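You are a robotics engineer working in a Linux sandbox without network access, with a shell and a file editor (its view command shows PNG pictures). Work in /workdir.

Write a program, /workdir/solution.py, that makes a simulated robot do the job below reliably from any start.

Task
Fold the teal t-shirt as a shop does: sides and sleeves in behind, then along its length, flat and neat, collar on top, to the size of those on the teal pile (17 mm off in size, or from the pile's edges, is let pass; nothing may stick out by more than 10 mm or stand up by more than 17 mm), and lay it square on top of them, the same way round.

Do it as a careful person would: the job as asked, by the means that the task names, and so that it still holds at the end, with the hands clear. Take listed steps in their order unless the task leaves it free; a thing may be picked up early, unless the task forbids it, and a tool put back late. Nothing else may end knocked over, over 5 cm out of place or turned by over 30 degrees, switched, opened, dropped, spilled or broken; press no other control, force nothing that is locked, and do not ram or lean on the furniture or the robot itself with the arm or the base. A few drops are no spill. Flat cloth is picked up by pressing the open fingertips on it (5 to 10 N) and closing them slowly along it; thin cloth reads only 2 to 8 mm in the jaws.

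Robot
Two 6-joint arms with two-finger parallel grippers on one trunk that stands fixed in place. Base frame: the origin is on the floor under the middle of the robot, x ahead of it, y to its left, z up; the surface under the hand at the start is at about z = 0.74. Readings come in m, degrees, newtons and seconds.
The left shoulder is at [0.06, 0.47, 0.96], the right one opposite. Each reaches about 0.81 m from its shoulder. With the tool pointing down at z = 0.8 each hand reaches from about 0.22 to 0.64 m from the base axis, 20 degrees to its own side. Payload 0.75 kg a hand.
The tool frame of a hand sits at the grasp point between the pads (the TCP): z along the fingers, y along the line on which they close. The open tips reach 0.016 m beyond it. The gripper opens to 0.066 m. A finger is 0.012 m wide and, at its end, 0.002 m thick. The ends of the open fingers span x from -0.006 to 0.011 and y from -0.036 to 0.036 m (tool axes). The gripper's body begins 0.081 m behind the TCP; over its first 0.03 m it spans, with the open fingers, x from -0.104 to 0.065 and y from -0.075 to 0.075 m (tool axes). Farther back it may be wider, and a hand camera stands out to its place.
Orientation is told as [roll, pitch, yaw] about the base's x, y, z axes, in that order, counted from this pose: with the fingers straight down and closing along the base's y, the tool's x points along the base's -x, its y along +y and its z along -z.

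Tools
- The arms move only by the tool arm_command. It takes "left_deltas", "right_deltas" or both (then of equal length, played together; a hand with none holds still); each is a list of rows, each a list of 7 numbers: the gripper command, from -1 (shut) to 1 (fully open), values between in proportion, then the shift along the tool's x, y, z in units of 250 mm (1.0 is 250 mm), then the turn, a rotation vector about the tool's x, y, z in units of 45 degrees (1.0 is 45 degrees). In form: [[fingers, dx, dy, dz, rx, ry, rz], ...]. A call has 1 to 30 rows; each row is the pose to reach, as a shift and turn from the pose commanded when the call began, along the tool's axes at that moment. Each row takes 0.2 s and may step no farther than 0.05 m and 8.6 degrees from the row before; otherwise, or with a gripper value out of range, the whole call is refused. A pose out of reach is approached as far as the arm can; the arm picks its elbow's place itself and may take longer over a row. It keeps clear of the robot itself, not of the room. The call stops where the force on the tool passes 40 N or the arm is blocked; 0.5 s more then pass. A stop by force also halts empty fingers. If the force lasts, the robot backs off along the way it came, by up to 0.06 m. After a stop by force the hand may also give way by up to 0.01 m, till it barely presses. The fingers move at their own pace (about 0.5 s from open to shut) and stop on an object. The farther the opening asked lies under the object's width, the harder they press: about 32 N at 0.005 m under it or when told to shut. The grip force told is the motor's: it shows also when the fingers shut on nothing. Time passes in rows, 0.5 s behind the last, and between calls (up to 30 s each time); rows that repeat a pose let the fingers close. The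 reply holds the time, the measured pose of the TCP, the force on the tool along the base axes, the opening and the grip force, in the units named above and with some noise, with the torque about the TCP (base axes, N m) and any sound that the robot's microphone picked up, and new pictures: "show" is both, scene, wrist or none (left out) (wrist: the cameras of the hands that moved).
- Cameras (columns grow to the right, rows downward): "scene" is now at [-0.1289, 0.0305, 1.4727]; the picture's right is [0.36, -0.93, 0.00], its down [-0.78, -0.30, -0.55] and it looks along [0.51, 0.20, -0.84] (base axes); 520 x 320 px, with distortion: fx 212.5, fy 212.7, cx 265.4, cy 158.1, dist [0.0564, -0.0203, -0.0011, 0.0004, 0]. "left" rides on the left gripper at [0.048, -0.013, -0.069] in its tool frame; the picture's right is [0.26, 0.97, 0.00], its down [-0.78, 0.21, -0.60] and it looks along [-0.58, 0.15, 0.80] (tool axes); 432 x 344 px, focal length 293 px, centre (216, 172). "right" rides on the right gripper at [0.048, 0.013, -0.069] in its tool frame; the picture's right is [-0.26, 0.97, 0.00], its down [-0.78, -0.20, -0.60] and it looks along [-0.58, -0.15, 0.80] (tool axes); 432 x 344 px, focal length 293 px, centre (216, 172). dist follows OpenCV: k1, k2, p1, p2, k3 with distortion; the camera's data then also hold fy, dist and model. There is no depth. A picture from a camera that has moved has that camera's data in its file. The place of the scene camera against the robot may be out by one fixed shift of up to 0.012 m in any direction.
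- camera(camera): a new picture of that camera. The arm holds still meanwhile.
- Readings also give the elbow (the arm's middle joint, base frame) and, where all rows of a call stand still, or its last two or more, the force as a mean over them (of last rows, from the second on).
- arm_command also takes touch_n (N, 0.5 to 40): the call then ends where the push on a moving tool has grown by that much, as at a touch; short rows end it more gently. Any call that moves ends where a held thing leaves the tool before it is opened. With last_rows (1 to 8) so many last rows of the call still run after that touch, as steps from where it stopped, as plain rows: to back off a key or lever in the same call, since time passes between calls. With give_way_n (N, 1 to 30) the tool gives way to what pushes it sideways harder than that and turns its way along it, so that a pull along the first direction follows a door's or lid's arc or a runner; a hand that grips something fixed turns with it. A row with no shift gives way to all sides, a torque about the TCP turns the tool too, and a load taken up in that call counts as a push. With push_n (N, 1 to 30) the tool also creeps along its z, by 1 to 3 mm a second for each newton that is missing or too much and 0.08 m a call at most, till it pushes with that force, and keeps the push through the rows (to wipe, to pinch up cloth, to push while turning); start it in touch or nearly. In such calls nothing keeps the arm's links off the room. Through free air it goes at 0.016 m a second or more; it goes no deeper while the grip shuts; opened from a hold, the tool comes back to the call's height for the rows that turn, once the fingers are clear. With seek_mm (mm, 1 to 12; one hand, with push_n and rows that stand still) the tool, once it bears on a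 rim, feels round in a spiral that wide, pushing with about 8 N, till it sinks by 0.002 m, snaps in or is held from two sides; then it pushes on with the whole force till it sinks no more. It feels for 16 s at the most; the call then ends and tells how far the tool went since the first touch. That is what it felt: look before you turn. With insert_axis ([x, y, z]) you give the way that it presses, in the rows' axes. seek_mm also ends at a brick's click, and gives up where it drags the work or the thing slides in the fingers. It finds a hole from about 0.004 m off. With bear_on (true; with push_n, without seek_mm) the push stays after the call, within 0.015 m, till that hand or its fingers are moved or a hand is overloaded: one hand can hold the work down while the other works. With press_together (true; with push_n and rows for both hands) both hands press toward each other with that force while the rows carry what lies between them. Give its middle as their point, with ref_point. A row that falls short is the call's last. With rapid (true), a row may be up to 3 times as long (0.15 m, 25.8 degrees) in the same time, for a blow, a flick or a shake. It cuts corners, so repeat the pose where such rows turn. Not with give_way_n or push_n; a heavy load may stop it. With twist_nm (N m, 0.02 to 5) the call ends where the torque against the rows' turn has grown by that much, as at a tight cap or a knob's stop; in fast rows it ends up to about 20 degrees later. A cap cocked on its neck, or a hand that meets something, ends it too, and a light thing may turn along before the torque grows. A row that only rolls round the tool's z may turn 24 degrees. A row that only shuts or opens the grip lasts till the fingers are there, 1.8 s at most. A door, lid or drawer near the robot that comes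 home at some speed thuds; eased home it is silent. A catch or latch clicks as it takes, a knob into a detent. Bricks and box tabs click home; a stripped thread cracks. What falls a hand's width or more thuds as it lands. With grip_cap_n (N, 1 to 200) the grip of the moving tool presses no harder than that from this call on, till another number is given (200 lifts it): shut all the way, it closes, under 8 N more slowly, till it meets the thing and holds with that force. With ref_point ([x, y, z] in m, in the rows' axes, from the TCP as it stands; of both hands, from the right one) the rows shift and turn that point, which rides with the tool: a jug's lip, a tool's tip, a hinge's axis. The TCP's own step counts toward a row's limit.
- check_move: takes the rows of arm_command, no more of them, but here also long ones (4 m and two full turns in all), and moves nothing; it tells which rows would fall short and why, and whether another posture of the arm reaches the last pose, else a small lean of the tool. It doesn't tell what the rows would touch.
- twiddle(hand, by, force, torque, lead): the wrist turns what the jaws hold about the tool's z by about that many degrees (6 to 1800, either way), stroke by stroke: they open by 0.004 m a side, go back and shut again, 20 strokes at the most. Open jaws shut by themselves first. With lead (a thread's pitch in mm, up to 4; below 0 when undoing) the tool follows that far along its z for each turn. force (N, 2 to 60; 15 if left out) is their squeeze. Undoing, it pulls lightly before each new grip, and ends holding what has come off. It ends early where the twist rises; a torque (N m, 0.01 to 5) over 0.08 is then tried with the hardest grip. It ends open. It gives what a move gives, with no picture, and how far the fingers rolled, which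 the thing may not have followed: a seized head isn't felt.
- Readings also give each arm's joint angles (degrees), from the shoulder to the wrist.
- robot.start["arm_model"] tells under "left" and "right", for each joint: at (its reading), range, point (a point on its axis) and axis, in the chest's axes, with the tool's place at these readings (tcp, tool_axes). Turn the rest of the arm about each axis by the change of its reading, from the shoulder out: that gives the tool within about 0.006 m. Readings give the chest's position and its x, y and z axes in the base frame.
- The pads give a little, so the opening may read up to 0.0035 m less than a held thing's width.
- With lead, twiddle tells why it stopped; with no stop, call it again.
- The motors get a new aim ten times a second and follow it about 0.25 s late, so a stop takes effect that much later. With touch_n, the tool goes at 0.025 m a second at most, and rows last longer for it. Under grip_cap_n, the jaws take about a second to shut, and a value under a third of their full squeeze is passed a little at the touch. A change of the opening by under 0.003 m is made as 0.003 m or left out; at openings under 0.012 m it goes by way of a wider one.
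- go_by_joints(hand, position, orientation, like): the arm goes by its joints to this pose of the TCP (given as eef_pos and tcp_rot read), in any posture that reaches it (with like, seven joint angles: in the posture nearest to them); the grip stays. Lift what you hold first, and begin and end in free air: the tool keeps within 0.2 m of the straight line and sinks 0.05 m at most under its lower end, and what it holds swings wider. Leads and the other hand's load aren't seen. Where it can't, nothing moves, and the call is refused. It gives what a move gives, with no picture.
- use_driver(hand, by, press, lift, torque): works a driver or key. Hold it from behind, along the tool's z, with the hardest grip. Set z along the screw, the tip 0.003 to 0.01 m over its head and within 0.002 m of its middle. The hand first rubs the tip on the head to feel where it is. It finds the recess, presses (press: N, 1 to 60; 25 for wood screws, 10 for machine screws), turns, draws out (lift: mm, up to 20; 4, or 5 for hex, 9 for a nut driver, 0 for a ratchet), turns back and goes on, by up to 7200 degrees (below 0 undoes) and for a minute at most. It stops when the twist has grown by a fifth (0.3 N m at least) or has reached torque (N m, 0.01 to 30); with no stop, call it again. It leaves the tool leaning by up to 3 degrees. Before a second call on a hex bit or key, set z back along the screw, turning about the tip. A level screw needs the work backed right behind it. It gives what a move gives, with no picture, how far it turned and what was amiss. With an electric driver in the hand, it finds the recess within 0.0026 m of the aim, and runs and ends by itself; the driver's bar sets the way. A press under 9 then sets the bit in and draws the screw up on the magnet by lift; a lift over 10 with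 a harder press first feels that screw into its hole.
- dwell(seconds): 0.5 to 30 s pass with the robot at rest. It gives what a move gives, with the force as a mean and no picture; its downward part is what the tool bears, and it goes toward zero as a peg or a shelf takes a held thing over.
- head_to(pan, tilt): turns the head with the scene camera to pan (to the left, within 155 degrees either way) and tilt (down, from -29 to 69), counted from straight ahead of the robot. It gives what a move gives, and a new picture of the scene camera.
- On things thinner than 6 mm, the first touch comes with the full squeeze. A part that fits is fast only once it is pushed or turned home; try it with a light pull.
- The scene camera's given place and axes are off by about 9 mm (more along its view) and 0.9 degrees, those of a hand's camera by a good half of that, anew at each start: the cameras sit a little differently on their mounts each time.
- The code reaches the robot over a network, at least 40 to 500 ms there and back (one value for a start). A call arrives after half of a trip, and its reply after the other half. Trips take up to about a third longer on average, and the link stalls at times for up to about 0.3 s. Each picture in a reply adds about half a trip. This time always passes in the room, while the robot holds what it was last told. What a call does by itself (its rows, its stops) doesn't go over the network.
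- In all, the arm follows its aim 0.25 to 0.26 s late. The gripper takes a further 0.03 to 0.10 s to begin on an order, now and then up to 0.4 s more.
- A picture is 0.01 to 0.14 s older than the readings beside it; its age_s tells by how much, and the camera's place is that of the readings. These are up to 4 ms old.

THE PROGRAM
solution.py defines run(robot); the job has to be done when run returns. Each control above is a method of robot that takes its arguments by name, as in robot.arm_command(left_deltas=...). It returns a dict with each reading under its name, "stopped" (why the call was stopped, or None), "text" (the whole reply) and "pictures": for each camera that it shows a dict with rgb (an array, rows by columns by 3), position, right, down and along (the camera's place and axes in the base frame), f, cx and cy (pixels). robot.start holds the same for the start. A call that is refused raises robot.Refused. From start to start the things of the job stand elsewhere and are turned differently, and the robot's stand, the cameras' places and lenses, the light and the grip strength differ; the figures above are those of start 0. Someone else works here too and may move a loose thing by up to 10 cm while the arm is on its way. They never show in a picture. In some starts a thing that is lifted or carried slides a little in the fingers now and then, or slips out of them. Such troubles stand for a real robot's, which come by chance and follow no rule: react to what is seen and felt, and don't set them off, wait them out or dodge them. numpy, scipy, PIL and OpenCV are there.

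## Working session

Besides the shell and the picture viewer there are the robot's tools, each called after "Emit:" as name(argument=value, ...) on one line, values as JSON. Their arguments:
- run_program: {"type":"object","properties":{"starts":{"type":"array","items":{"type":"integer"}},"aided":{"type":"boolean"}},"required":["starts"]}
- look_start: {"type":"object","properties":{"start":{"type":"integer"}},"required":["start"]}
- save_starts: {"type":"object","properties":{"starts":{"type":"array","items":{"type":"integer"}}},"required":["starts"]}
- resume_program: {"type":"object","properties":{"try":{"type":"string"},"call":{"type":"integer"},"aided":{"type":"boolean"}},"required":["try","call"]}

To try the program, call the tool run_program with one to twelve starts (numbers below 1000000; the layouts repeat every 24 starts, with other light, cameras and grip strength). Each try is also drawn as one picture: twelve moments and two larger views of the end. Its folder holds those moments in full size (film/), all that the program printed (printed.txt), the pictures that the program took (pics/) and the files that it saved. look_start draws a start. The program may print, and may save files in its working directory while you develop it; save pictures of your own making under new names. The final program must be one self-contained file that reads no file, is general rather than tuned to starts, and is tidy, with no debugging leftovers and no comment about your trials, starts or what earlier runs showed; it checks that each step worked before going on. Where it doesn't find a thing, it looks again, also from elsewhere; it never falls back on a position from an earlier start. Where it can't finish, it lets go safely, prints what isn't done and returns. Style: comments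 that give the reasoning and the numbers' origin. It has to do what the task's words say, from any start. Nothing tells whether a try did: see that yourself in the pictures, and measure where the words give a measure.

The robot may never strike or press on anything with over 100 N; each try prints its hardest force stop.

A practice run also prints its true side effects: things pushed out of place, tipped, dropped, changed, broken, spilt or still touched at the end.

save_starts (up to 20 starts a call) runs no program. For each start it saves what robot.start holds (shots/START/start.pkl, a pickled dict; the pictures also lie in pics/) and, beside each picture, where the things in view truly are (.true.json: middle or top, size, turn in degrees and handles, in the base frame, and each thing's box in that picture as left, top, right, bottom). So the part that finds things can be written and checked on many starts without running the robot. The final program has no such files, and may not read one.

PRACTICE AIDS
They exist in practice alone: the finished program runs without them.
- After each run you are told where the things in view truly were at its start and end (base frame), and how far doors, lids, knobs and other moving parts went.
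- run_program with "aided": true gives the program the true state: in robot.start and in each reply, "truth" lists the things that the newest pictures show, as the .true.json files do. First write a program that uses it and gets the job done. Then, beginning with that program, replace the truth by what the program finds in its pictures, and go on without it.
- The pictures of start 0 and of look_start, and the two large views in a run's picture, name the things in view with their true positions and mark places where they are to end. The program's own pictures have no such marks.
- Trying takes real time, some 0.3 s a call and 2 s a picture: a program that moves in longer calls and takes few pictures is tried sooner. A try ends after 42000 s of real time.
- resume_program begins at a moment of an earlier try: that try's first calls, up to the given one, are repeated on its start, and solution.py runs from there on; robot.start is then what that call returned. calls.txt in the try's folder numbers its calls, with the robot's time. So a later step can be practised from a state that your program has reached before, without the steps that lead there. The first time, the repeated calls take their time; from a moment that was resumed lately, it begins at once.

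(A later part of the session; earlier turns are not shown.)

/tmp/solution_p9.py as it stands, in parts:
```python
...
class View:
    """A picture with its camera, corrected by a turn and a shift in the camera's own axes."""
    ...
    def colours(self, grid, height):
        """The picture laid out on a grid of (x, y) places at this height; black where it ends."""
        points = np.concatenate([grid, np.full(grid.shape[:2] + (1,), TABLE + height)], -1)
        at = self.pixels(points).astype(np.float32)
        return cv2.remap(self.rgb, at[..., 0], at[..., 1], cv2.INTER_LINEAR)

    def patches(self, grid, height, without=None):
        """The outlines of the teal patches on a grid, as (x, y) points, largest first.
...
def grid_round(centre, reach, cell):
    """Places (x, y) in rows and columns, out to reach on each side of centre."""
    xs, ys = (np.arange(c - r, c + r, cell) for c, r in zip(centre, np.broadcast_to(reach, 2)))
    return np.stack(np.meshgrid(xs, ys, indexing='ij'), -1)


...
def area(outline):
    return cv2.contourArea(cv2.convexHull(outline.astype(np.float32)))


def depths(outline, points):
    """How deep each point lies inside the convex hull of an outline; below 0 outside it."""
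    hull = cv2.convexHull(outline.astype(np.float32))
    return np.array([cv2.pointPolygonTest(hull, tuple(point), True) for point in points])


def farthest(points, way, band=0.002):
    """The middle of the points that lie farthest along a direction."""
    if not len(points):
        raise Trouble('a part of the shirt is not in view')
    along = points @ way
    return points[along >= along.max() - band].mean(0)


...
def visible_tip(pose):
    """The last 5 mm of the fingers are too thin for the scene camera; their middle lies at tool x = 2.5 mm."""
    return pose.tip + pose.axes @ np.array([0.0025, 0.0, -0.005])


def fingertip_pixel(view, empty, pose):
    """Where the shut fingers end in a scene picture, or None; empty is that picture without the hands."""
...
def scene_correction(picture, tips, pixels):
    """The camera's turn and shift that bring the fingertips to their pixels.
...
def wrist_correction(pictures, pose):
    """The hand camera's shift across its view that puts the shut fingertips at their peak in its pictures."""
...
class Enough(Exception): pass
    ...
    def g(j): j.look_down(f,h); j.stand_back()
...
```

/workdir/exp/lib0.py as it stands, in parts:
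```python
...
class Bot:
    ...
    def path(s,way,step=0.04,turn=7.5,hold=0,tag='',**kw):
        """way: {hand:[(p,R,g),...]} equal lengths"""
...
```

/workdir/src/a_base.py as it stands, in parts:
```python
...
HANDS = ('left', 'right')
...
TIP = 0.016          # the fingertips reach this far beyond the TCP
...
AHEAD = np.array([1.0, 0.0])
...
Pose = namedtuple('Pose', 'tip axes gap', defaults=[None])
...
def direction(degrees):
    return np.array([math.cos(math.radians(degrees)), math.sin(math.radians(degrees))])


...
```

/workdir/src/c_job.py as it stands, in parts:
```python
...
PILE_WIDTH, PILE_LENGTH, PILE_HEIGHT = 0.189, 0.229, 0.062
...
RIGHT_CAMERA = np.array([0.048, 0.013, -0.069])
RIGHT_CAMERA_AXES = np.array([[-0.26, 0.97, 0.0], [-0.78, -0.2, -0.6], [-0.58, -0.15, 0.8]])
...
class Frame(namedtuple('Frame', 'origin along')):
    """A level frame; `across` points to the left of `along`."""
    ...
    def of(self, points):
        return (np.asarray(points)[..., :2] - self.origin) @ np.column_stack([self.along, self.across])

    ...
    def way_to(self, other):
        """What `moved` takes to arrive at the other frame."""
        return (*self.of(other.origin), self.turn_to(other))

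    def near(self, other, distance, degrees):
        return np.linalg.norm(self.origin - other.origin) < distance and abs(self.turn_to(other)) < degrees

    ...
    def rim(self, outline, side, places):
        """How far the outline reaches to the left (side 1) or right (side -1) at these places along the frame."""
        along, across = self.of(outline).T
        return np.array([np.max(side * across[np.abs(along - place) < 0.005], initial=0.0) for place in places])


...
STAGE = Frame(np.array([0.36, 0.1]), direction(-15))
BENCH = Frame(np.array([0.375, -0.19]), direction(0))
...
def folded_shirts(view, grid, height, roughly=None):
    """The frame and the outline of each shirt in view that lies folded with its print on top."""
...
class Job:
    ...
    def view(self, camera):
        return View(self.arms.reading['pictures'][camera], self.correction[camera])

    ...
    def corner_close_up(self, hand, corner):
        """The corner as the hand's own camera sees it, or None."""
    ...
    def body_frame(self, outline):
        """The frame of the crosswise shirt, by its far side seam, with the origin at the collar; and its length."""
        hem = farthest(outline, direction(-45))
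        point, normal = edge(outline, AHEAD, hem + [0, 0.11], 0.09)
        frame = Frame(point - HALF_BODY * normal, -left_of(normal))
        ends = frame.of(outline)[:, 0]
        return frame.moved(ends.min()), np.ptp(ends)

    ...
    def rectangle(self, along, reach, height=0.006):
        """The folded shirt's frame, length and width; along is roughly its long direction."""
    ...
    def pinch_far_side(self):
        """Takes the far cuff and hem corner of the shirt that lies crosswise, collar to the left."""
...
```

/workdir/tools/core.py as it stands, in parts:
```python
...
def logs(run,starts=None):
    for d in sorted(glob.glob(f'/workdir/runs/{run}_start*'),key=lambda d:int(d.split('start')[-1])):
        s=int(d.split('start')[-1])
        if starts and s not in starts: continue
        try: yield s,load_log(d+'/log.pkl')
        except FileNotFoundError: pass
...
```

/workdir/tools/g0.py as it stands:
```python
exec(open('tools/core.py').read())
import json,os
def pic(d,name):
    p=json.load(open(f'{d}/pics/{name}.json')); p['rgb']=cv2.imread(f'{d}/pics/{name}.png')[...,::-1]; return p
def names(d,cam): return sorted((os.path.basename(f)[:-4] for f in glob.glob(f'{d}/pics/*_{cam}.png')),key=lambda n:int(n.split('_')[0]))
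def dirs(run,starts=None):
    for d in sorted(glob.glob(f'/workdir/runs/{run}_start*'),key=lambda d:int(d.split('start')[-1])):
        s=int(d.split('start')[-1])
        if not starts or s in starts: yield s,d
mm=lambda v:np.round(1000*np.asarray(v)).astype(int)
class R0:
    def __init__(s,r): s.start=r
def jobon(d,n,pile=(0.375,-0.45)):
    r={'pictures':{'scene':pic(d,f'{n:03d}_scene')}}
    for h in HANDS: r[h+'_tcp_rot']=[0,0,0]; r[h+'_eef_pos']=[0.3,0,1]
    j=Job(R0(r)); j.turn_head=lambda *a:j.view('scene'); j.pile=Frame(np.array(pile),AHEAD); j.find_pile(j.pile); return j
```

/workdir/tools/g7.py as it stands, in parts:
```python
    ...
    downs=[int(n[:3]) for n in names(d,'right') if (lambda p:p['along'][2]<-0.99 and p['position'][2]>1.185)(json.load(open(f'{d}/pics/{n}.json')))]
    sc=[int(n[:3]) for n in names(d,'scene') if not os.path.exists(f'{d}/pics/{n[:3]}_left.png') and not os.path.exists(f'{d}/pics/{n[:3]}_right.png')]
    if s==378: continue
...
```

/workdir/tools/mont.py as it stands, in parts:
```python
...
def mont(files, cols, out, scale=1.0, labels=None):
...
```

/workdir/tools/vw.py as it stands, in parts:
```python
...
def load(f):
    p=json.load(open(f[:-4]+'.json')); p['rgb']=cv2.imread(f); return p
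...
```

View /tmp/a.png

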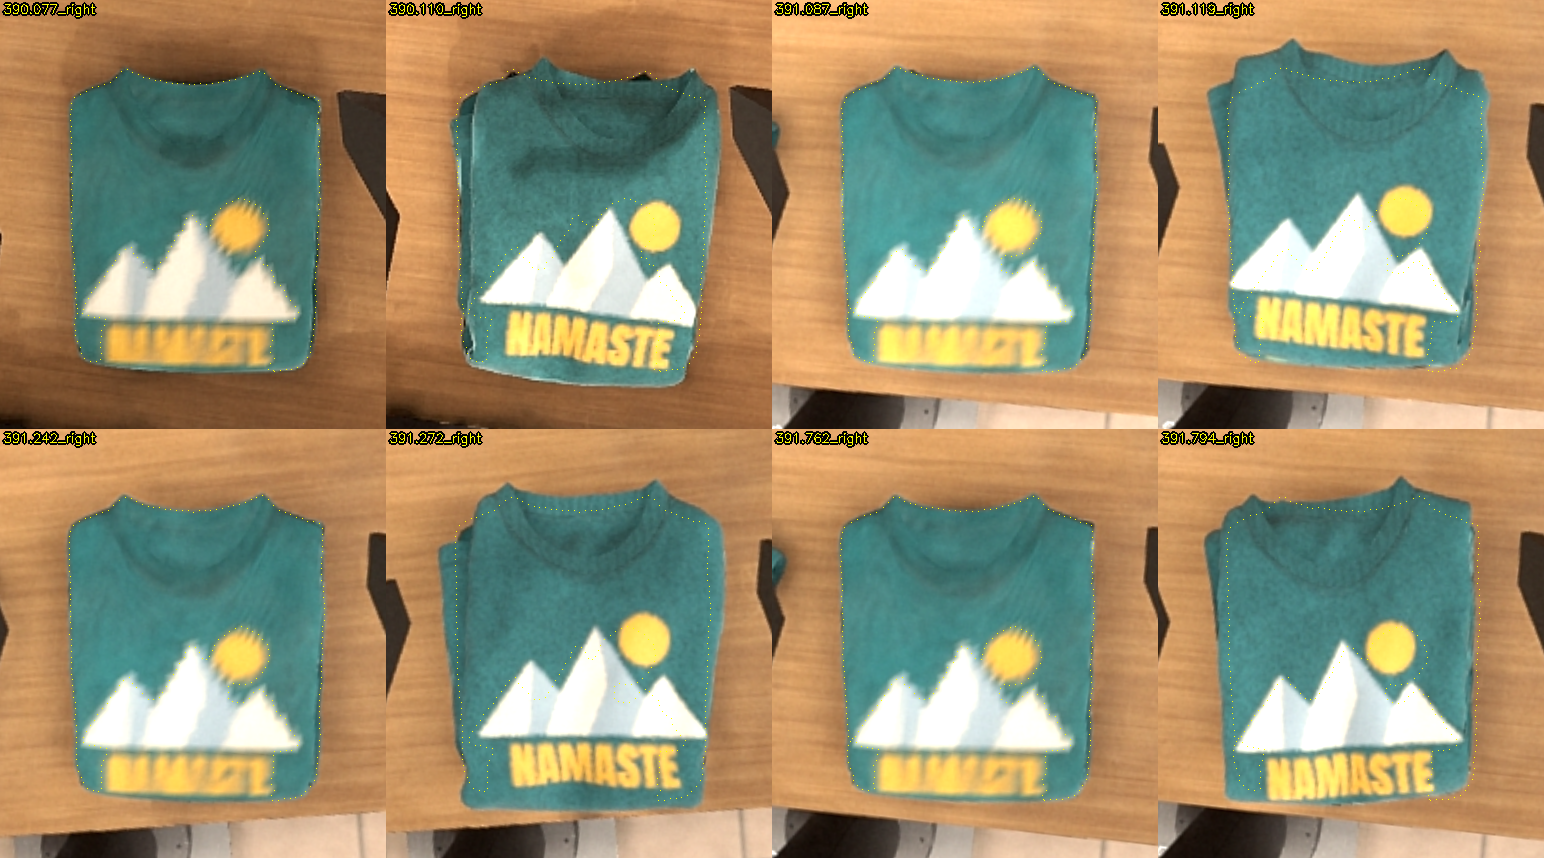

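```bash
cd /workdir && cat > tools/g8.py <<'E'
exec(open('tools/g0.py').read())
# staged packets (face down) as the scene camera sees them, turned so that 'left' is left and the collar is up
ims=[];labs=[]
bad={(390,110),(391,119),(391,272),(391,794),(406,395),(372,114),(372,267),(374,318)}
for run in ('101','099'):
  for s,d in dirs(run):
    downs=[int(n[:3]) for n in names(d,'right') if (lambda p:p['along'][2]<-0.99 and p['position'][2]>1.185)(json.load(open(f'{d}/pics/{n}.json')))]
    sc=[int(n[:3]) for n in names(d,'scene')]
    if s==378: continue
    for a,b in zip(downs[::2],downs[1::2]):
        n=max(k for k in sc if k<a); j=jobon(d,n,BENCH.origin); f,l,w=j.rectangle(STAGE.along,0.08,0.015); V=j.view('scene')
        k=0.0012; u,v=np.meshgrid(np.arange(-0.135,0.13,k),np.arange(0.115,-0.115,-k),indexing='ij'); G=f.origin+u[...,None]*f.along+v[...,None]*f.across
        c=V.colours(G,0.015); c*=150/np.median(c[60:160,50:140,1])
        isbad=any(s==x and abs(b-y)<14 for x,y in bad)
        ims.append(np.ascontiguousarray(np.clip(c,0,255).astype(np.uint8)[...,::-1])); labs.append(f'{s}.{b}'+(' BAD' if isbad else ''))
o=np.argsort(['BAD' not in l for l in labs],kind='stable')
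mont([ims[i] for i in o],8,'/tmp/a.png',1.0,[labs[i] for i in o])
E
python3 tools/g8.py
```

```text
(no output)
```

View /tmp/a.png

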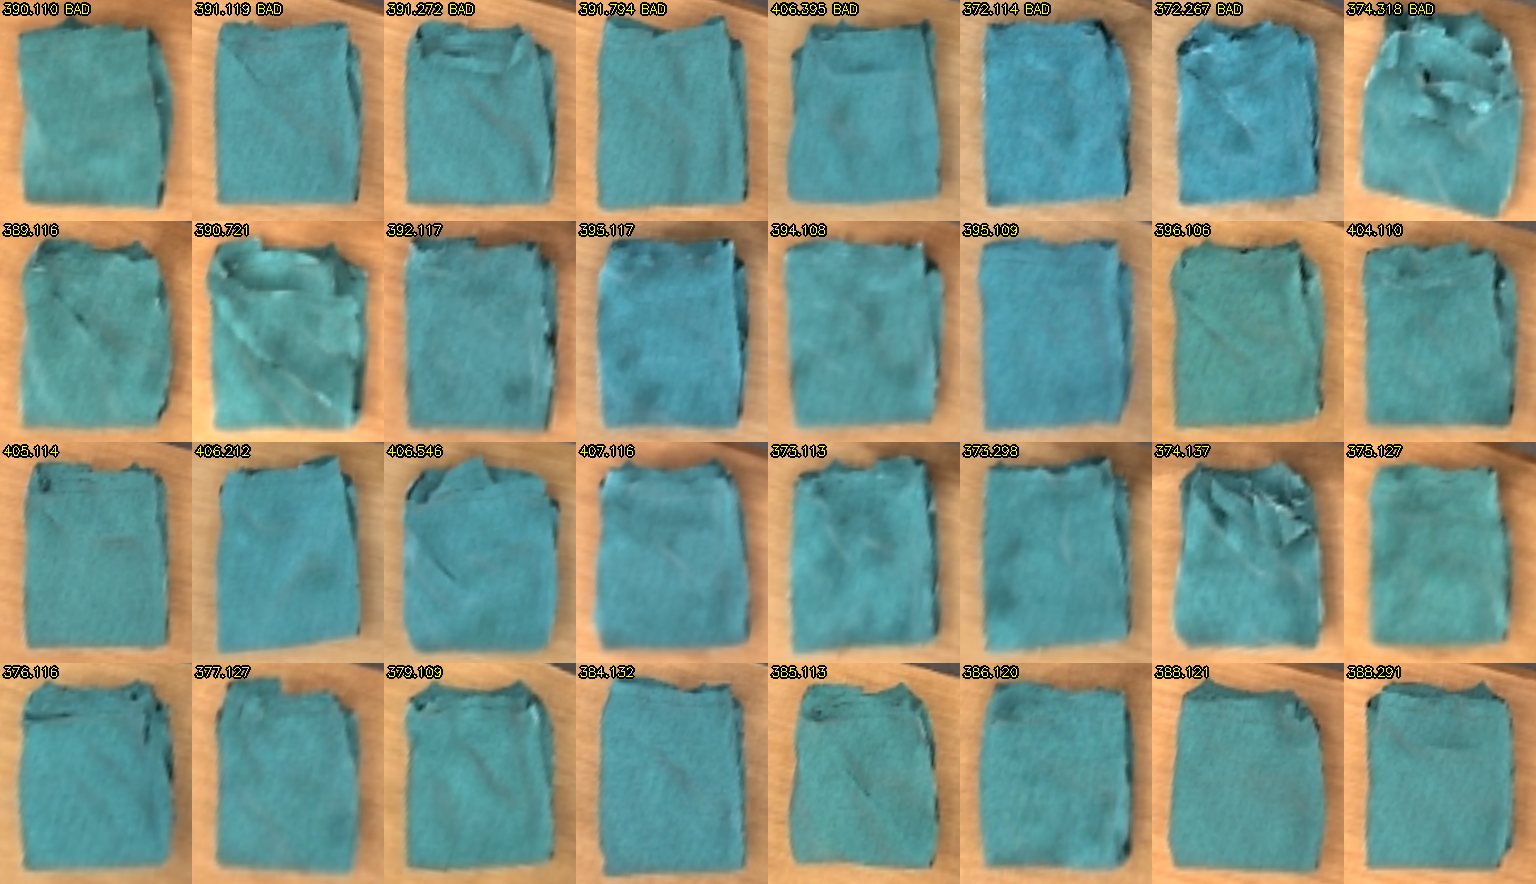

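```bash
cd /workdir && cat > tools/g9.py <<'E'
exec(open('tools/g0.py').read())
ims=[];labs=[]
for run in ('099','095'):
  for s,L in logs(run):
    for i,(t,r,_) in enumerate(L):
      if t.startswith('g.look_down') and 'right' in (r.get('pictures') or {}) and 'stage' in L[i-2][0]+L[i-3][0]:
        V=View(r['pictures']['right']); o=V.patches(grid_round(STAGE.origin,0.17,0.001),0.015)[0]
        (cx,cy),(w,h),a=cv2.minAreaRect(o.astype(np.float32)); a=(a+15+45)%90-45-15; f=Frame(np.array([cx,cy]),direction(a))
        k=0.001; u,v=np.meshgrid(np.arange(-0.13,0.06,k),np.arange(0.11,-0.11,-k),indexing='ij'); G=f.origin+u[...,None]*f.along+v[...,None]*f.across
        c=V.colours(G,0.015); c*=150/np.median(c[60:160,50:140,1]); c=c+1.2*(c-cv2.GaussianBlur(c,(0,0),5))
        ims.append(np.ascontiguousarray(np.clip(c,0,255).astype(np.uint8)[...,::-1])); labs.append(f'{s}.{i}')
mont(ims,7,'/tmp/a.png',1.0,labs)
E
python3 tools/g9.py
```

```text
(no output)
```

View /tmp/a.png

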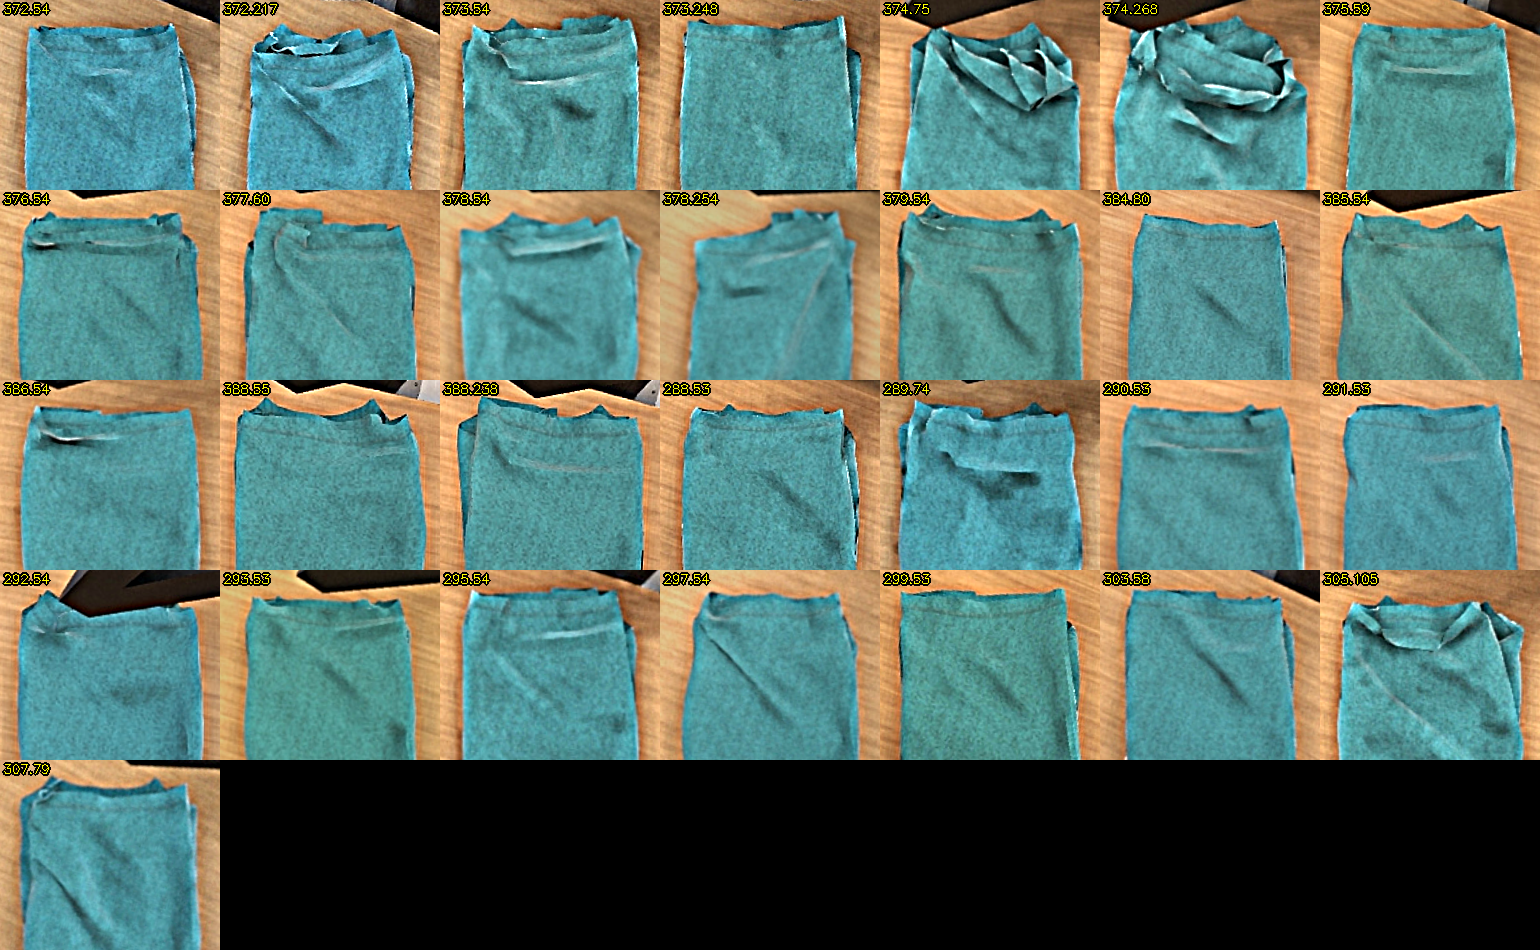

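```bash
cd /workdir && cat > tools/h1.py <<'E'
exec(open('tools/g0.py').read())
rows=[]
for run in ('101','099'):
  for s,d in dirs(run):
    downs=[n for n in names(d,'right') if (lambda p:p['along'][2]<-0.99 and p['position'][2]>1.185)(json.load(open(f'{d}/pics/{n}.json')))]
    sc=[int(n[:3]) for n in names(d,'scene') if not os.path.exists(f'{d}/pics/{n[:3]}_left.png') and not os.path.exists(f'{d}/pics/{n[:3]}_right.png')]
    if s==378: continue
    for a,b in zip(downs[::2],downs[1::2]):
        out=[]
        for n,h in ((a,PILE_HEIGHT),(b,PILE_HEIGHT+0.013)):
            V=View(pic(d,n)); out.append([x for x in folded_shirts(V,grid_round(BENCH.origin,0.2,0.001),h,AHEAD) if x[0].near(BENCH,0.12,25)][0])
        (g,bare),(f,o)=out; k=np.clip(0.218/np.ptp(g.of(bare)[:,0]),0.97,1.05); o2=np.vstack([f.origin,o[depths(bare,o)<0]]); q=k*g.of(o2); w=k*f.of(o2)
        for n in [n for n in sc if n<int(a[:3])][::-1]:
            V=View(pic(d,f'{n:03d}_scene')); P=[p for p in V.patches(grid_round((0.46,0.13),(0.26,0.32),0.002),0.005) if area(p)>0.02 and p.mean(0)[1]>-0.05]
            if P and np.ptp(P[0][:,0])>0.25 and np.ptp(P[0][:,1])>0.4: break
        fr,l=Job.body_frame(None,P[0]); fold=fr.rim(P[0],-1,np.arange(0.02,0.41,0.02))
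        m=mm([np.max(np.abs(q)-[0.1145,0.0945]),np.max(np.ptp(q,axis=0)-[0.229,0.189]),np.abs(w[:,1]).max()-0.0945])
        rows.append((int(mm(fold[:11].mean())),f"{s}.{b[:3]} hem {mm(fold[-8:].mean())} min {mm(fold.min())} last {mm(fold[-1]-fold[-3])} ends {mm([-q[:,0].min()-0.1145,q[:,0].max()-0.1145])} LR {mm([q[:,1].max()-0.0945,-q[:,1].min()-0.0945])} own {mm([w[:,1].max(),-w[:,1].min()])} print {np.round(np.array(g.way_to(f))*(1000,1000,1)).astype(int)} {'REJ' if m.max()>14 else ''}"))
for r in sorted(rows): print(*r)
E
python3 tools/h1.py
```

```text
50 391.272 hem 57 min 42 last 1 ends [5 2] LR [6 9] own [112  92] print [  9 -12   1] REJ
51 406.395 hem 63 min 47 last 3 ends [4 5] LR [ 2 12] own [119  83] print [ 15 -20  -2] REJ
58 390.110 hem 71 min 45 last 3 ends [ 9 -2] LR [-2  7] own [117  78] print [  4 -19  -5] REJ
60 406.546 hem 69 min 50 last -16 ends [ 1 -5] LR [-23  21] own [102  89] print [  3 -19  -8] REJ
61 404.110 hem 64 min 58 last 0 ends [-2 -1] LR [-5 12] own [105  80] print [ 11 -21  -7] 
63 372.267 hem 68 min 56 last 0 ends [0 5] LR [1 4] own [111  83] print [ 20 -11  -5] REJ
68 377.127 hem 67 min 50 last -1 ends [7 0] LR [-3  7] own [87 99] print [ 9  0 -3] 
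69 372.114 hem 70 min 60 last 0 ends [-19   6] LR [12 -3] own [110  88] print [13 -3 -2] REJ
69 373.113 hem 77 min 59 last -1 ends [-81   7] LR [-14  14] own [95 96] print [ 12 -10  -4] 
69 375.127 hem 70 min 52 last -3 ends [-22  10] LR [-3  3] own [99 90] print [13 -5 -2] 
69 390.721 hem 70 min 64 last 0 ends [11 -3] LR [-2 10] own [100  97] print [ 6 -7  0] 
69 396.106 hem 71 min 59 last 0 ends [3 0] LR [-2  0] own [89 98] print [8 3 1] 
70 385.113 hem 67 min 65 last -1 ends [8 1] LR [ 5 -8] own [96 83] print [8 2 6] 
70 388.121 hem 70 min 57 last 0 ends [ 6 10] LR [-11  13] own [82 99] print [21 -7 -4] REJ
70 389.116 hem 68 min 58 last -3 ends [13 -3] LR [-7  8] own [84 98] print [ 0 -1 -4] 
70 405.114 hem 67 min 62 last 0 ends [ 4 -1] LR [-15  11] own [89 97] print [ 6 -6 -2] 
72 374.137 hem 69 min 64 last -2 ends [17 -3] LR [-17  -1] own [105  91] print [ 6 -7 11] REJ
72 379.109 hem 67 min 65 last -2 ends [-2 13] LR [-4  4] own [ 86 102] print [21  4 -1] 
72 394.108 hem 72 min 60 last -1 ends [-3  0] LR [ 7 -8] own [95 93] print [5 5 1] 
73 391.119 hem 73 min 64 last -1 ends [-6 10] LR [7 4] own [111  91] print [13 -4 -5] REJ
74 407.116 hem 75 min 67 last 0 ends [7 2] LR [-2 -2] own [87 93] print [11  2  6] 
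75 388.291 hem 70 min 61 last -2 ends [-1  9] LR [-28  11] own [73 99] print [21 -6  0] 
77 395.109 hem 76 min 64 last -1 ends [-31  11] LR [ 1 -5] own [88 97] print [17  8  0] 
79 386.120 hem 80 min 72 last 1 ends [ 7 -1] LR [10  1] own [101  99] print [9 2 2] 
80 391.794 hem 74 min 71 last 0 ends [-2  3] LR [ 9 -9] own [94 97] print [1 5 4] 
81 376.116 hem 82 min 75 last -1 ends [1 5] LR [0 5] own [97 97] print [11  0 -2] 
81 406.212 hem 82 min 75 last -3 ends [-132   16] LR [-28   4] own [71 95] print [17 -2 -2] REJ
83 392.117 hem 82 min 77 last -3 ends [0 3] LR [  6 -12] own [91 93] print [7 8 2] 
86 384.132 hem 82 min 80 last -2 ends [ 12 -11] LR [ -5 -12] own [89 81] print [-7  0  1] 
86 393.117 hem 85 min 77 last -3 ends [-1  1] LR [-6  5] own [90 98] print [ 7 -2  0] 
95 373.298 hem 85 min 82 last -2 ends [-2  6] LR [-12   6] own [80 97] print [15 -2 -2] 
99 374.318 hem 78 min 68 last -7 ends [17  4] LR [-20  17] own [ 67 128] print [11 15  6] REJ
```

```bash
cd /workdir && cat >> tools/g0.py <<'E'
MOUNT={'right':(RIGHT_CAMERA,RIGHT_CAMERA_AXES),'left':(np.array([0.048,-0.013,-0.069]),np.array([[0.26,0.97,0],[-0.78,0.21,-0.6],[-0.58,0.15,0.8]]))}
def tool_of(p,h):
    c,A=MOUNT[h]; R=np.column_stack([p['right'],p['down'],p['along']])@Rotation.from_matrix(A).as_matrix()
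    return Pose(np.array(p['position'])-R@c+TIP*R[:,2],R)
def corrections(d):
    ks=[int(n[:3]) for n in names(d,'left')[1:6]]; empty=View(pic(d,f'{ks[0]-1:03d}_scene')); tips=[];px=[];C={}
    for k in ks:
        for h in HANDS:
            p=tool_of(pic(d,f'{k:03d}_{h}'),h); q=fingertip_pixel(View(pic(d,f'{k:03d}_scene')),empty,p)
            if q is not None: tips.append(visible_tip(p)); px.append(q)
    C['scene']=scene_correction(empty.picture,np.array(tips),np.array(px))
    for h in HANDS:
        P=[pic(d,f'{k:03d}_{h}') for k in ks]; C[h]=wrist_correction(P,tool_of(P[-1],h))
    return C
E
cat > tools/h2.py <<'E'
exec(open('tools/g0.py').read())
d=next(dirs('101',[390]))[1]; C=corrections(d); print(C)
for n in (217,235,400,659):
    j=jobon(d,n); j.correction=C
    def pinch(corners,**k):
        for h,c in corners.items():
            j.arms.reading['pictures'][h]=pic(d,f'{n+1:03d}_{h}')
            a=j.corner_close_up(h,c); P=np.concatenate(j.view(h).patches(grid_round(c.place,0.07,0.001),c.height))
            b=farthest(P[np.linalg.norm(P-c.place,axis=1)<0.062],c.outward)
            print(n,h,mm(c.place),None if a is None else mm(a-c.place),'wide',mm(b-c.place),mm(np.linalg.norm(b-c.place)))
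    j.pinch=pinch; j.pinch_far_side()
for run in ('101','099'):
  out=[]
  for s,d in dirs(run):
    C=corrections(d)
    sc=[int(n[:3]) for n in names(d,'scene') if not os.path.exists(f'{d}/pics/{n[:3]}_left.png') and not os.path.exists(f'{d}/pics/{n[:3]}_right.png')]
    got=[]
    for n in sc[:14]:
        v=[]
        for c in (np.zeros(6),C['scene']):
            V=View(pic(d,f'{n:03d}_scene'),c); P=[p for p in V.patches(grid_round((0.46,0.13),(0.26,0.32),0.002),0.005) if area(p)>0.02 and p.mean(0)[1]>-0.05]
            if P and 0.25<np.ptp(P[0][:,0])<0.38 and 0.41<np.ptp(P[0][:,1])<0.47:
                try: fr,l=Job.body_frame(None,P[0]); v.append(int(mm(fr.rim(P[0],-1,np.arange(0.02,0.41,0.02))[:11].mean())))
                except Trouble: pass
        if len(v)==2: got=v
    out.append((s,*got))
  print(out)
E
python3 tools/h2.py
```

```text
{'scene': array([-0.0041, -0.0157,  0.0106,  0.0007,  0.0019,  0.0046]), 'left': array([0.    , 0.    , 0.    , 0.0015, 0.0023, 0.    ]), 'right': array([ 0.    ,  0.    ,  0.    , -0.0004, -0.0018,  0.    ])}
217 left [599 217] [ -2 -23] wide [ -2 -23] 23
217 right [538 -78] [ -2 -10] wide [ -2 -10] 11
235 left [622 222] None wide [ -1 -34] 34
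235 right [ 523 -100] [  1 -11] wide [  1 -11] 11
400 left [634 240] None wide [-28 -32] 43
400 right [536 -92] [ -7 -13] wide [ -7 -13] 14
659 left [625 210] [ -5 -16] wide [ -5 -16] 17
659 right [ 526 -108] [ -4 -15] wide [ -4 -15] 15
[(389, 70, 67), (390, 58, 58), (391, 73, 77), (392, 83, 78), (393, 86, 84), (394, 72, 73), (395, 77, 74), (396, 69, 64), (404, 61, 66), (405, 70, 78), (406, 50, 55), (407, 74, 70)]
[(372, 69, 70), (373, 69, 67), (374, 72, 74), (375, 69, 69), (376, 81, 80), (377, 68, 70), (378, 81, 75), (379, 72, 75), (384, 86, 77), (385, 70, 74), (386, 79, 78), (388, 70, 72)]
```

```bash
cd /workdir && cmp solution.py solution_101.py && cat src/a_base.py src/b_vision.py src/c_job.py | cmp - solution.py && wc -l src/*.py && ls
```

```text
  225 src/a_base.py
  174 src/b_vision.py
 1032 src/c_job.py
  122 src/z_dev.py
 1553 total
__pycache__
build.sh
exp
log.txt
pics
runs
shots
solution.py
solution_101.py
src
src_old101
src_old44
src_old62
src_old64
src_old65
src_old68
src_old69
src_old70
src_old73
src_old84
src_old86
src_old87
src_old88
src_old89
src_old95
src_old96
src_old97
src_old99
start0
tools
v
```

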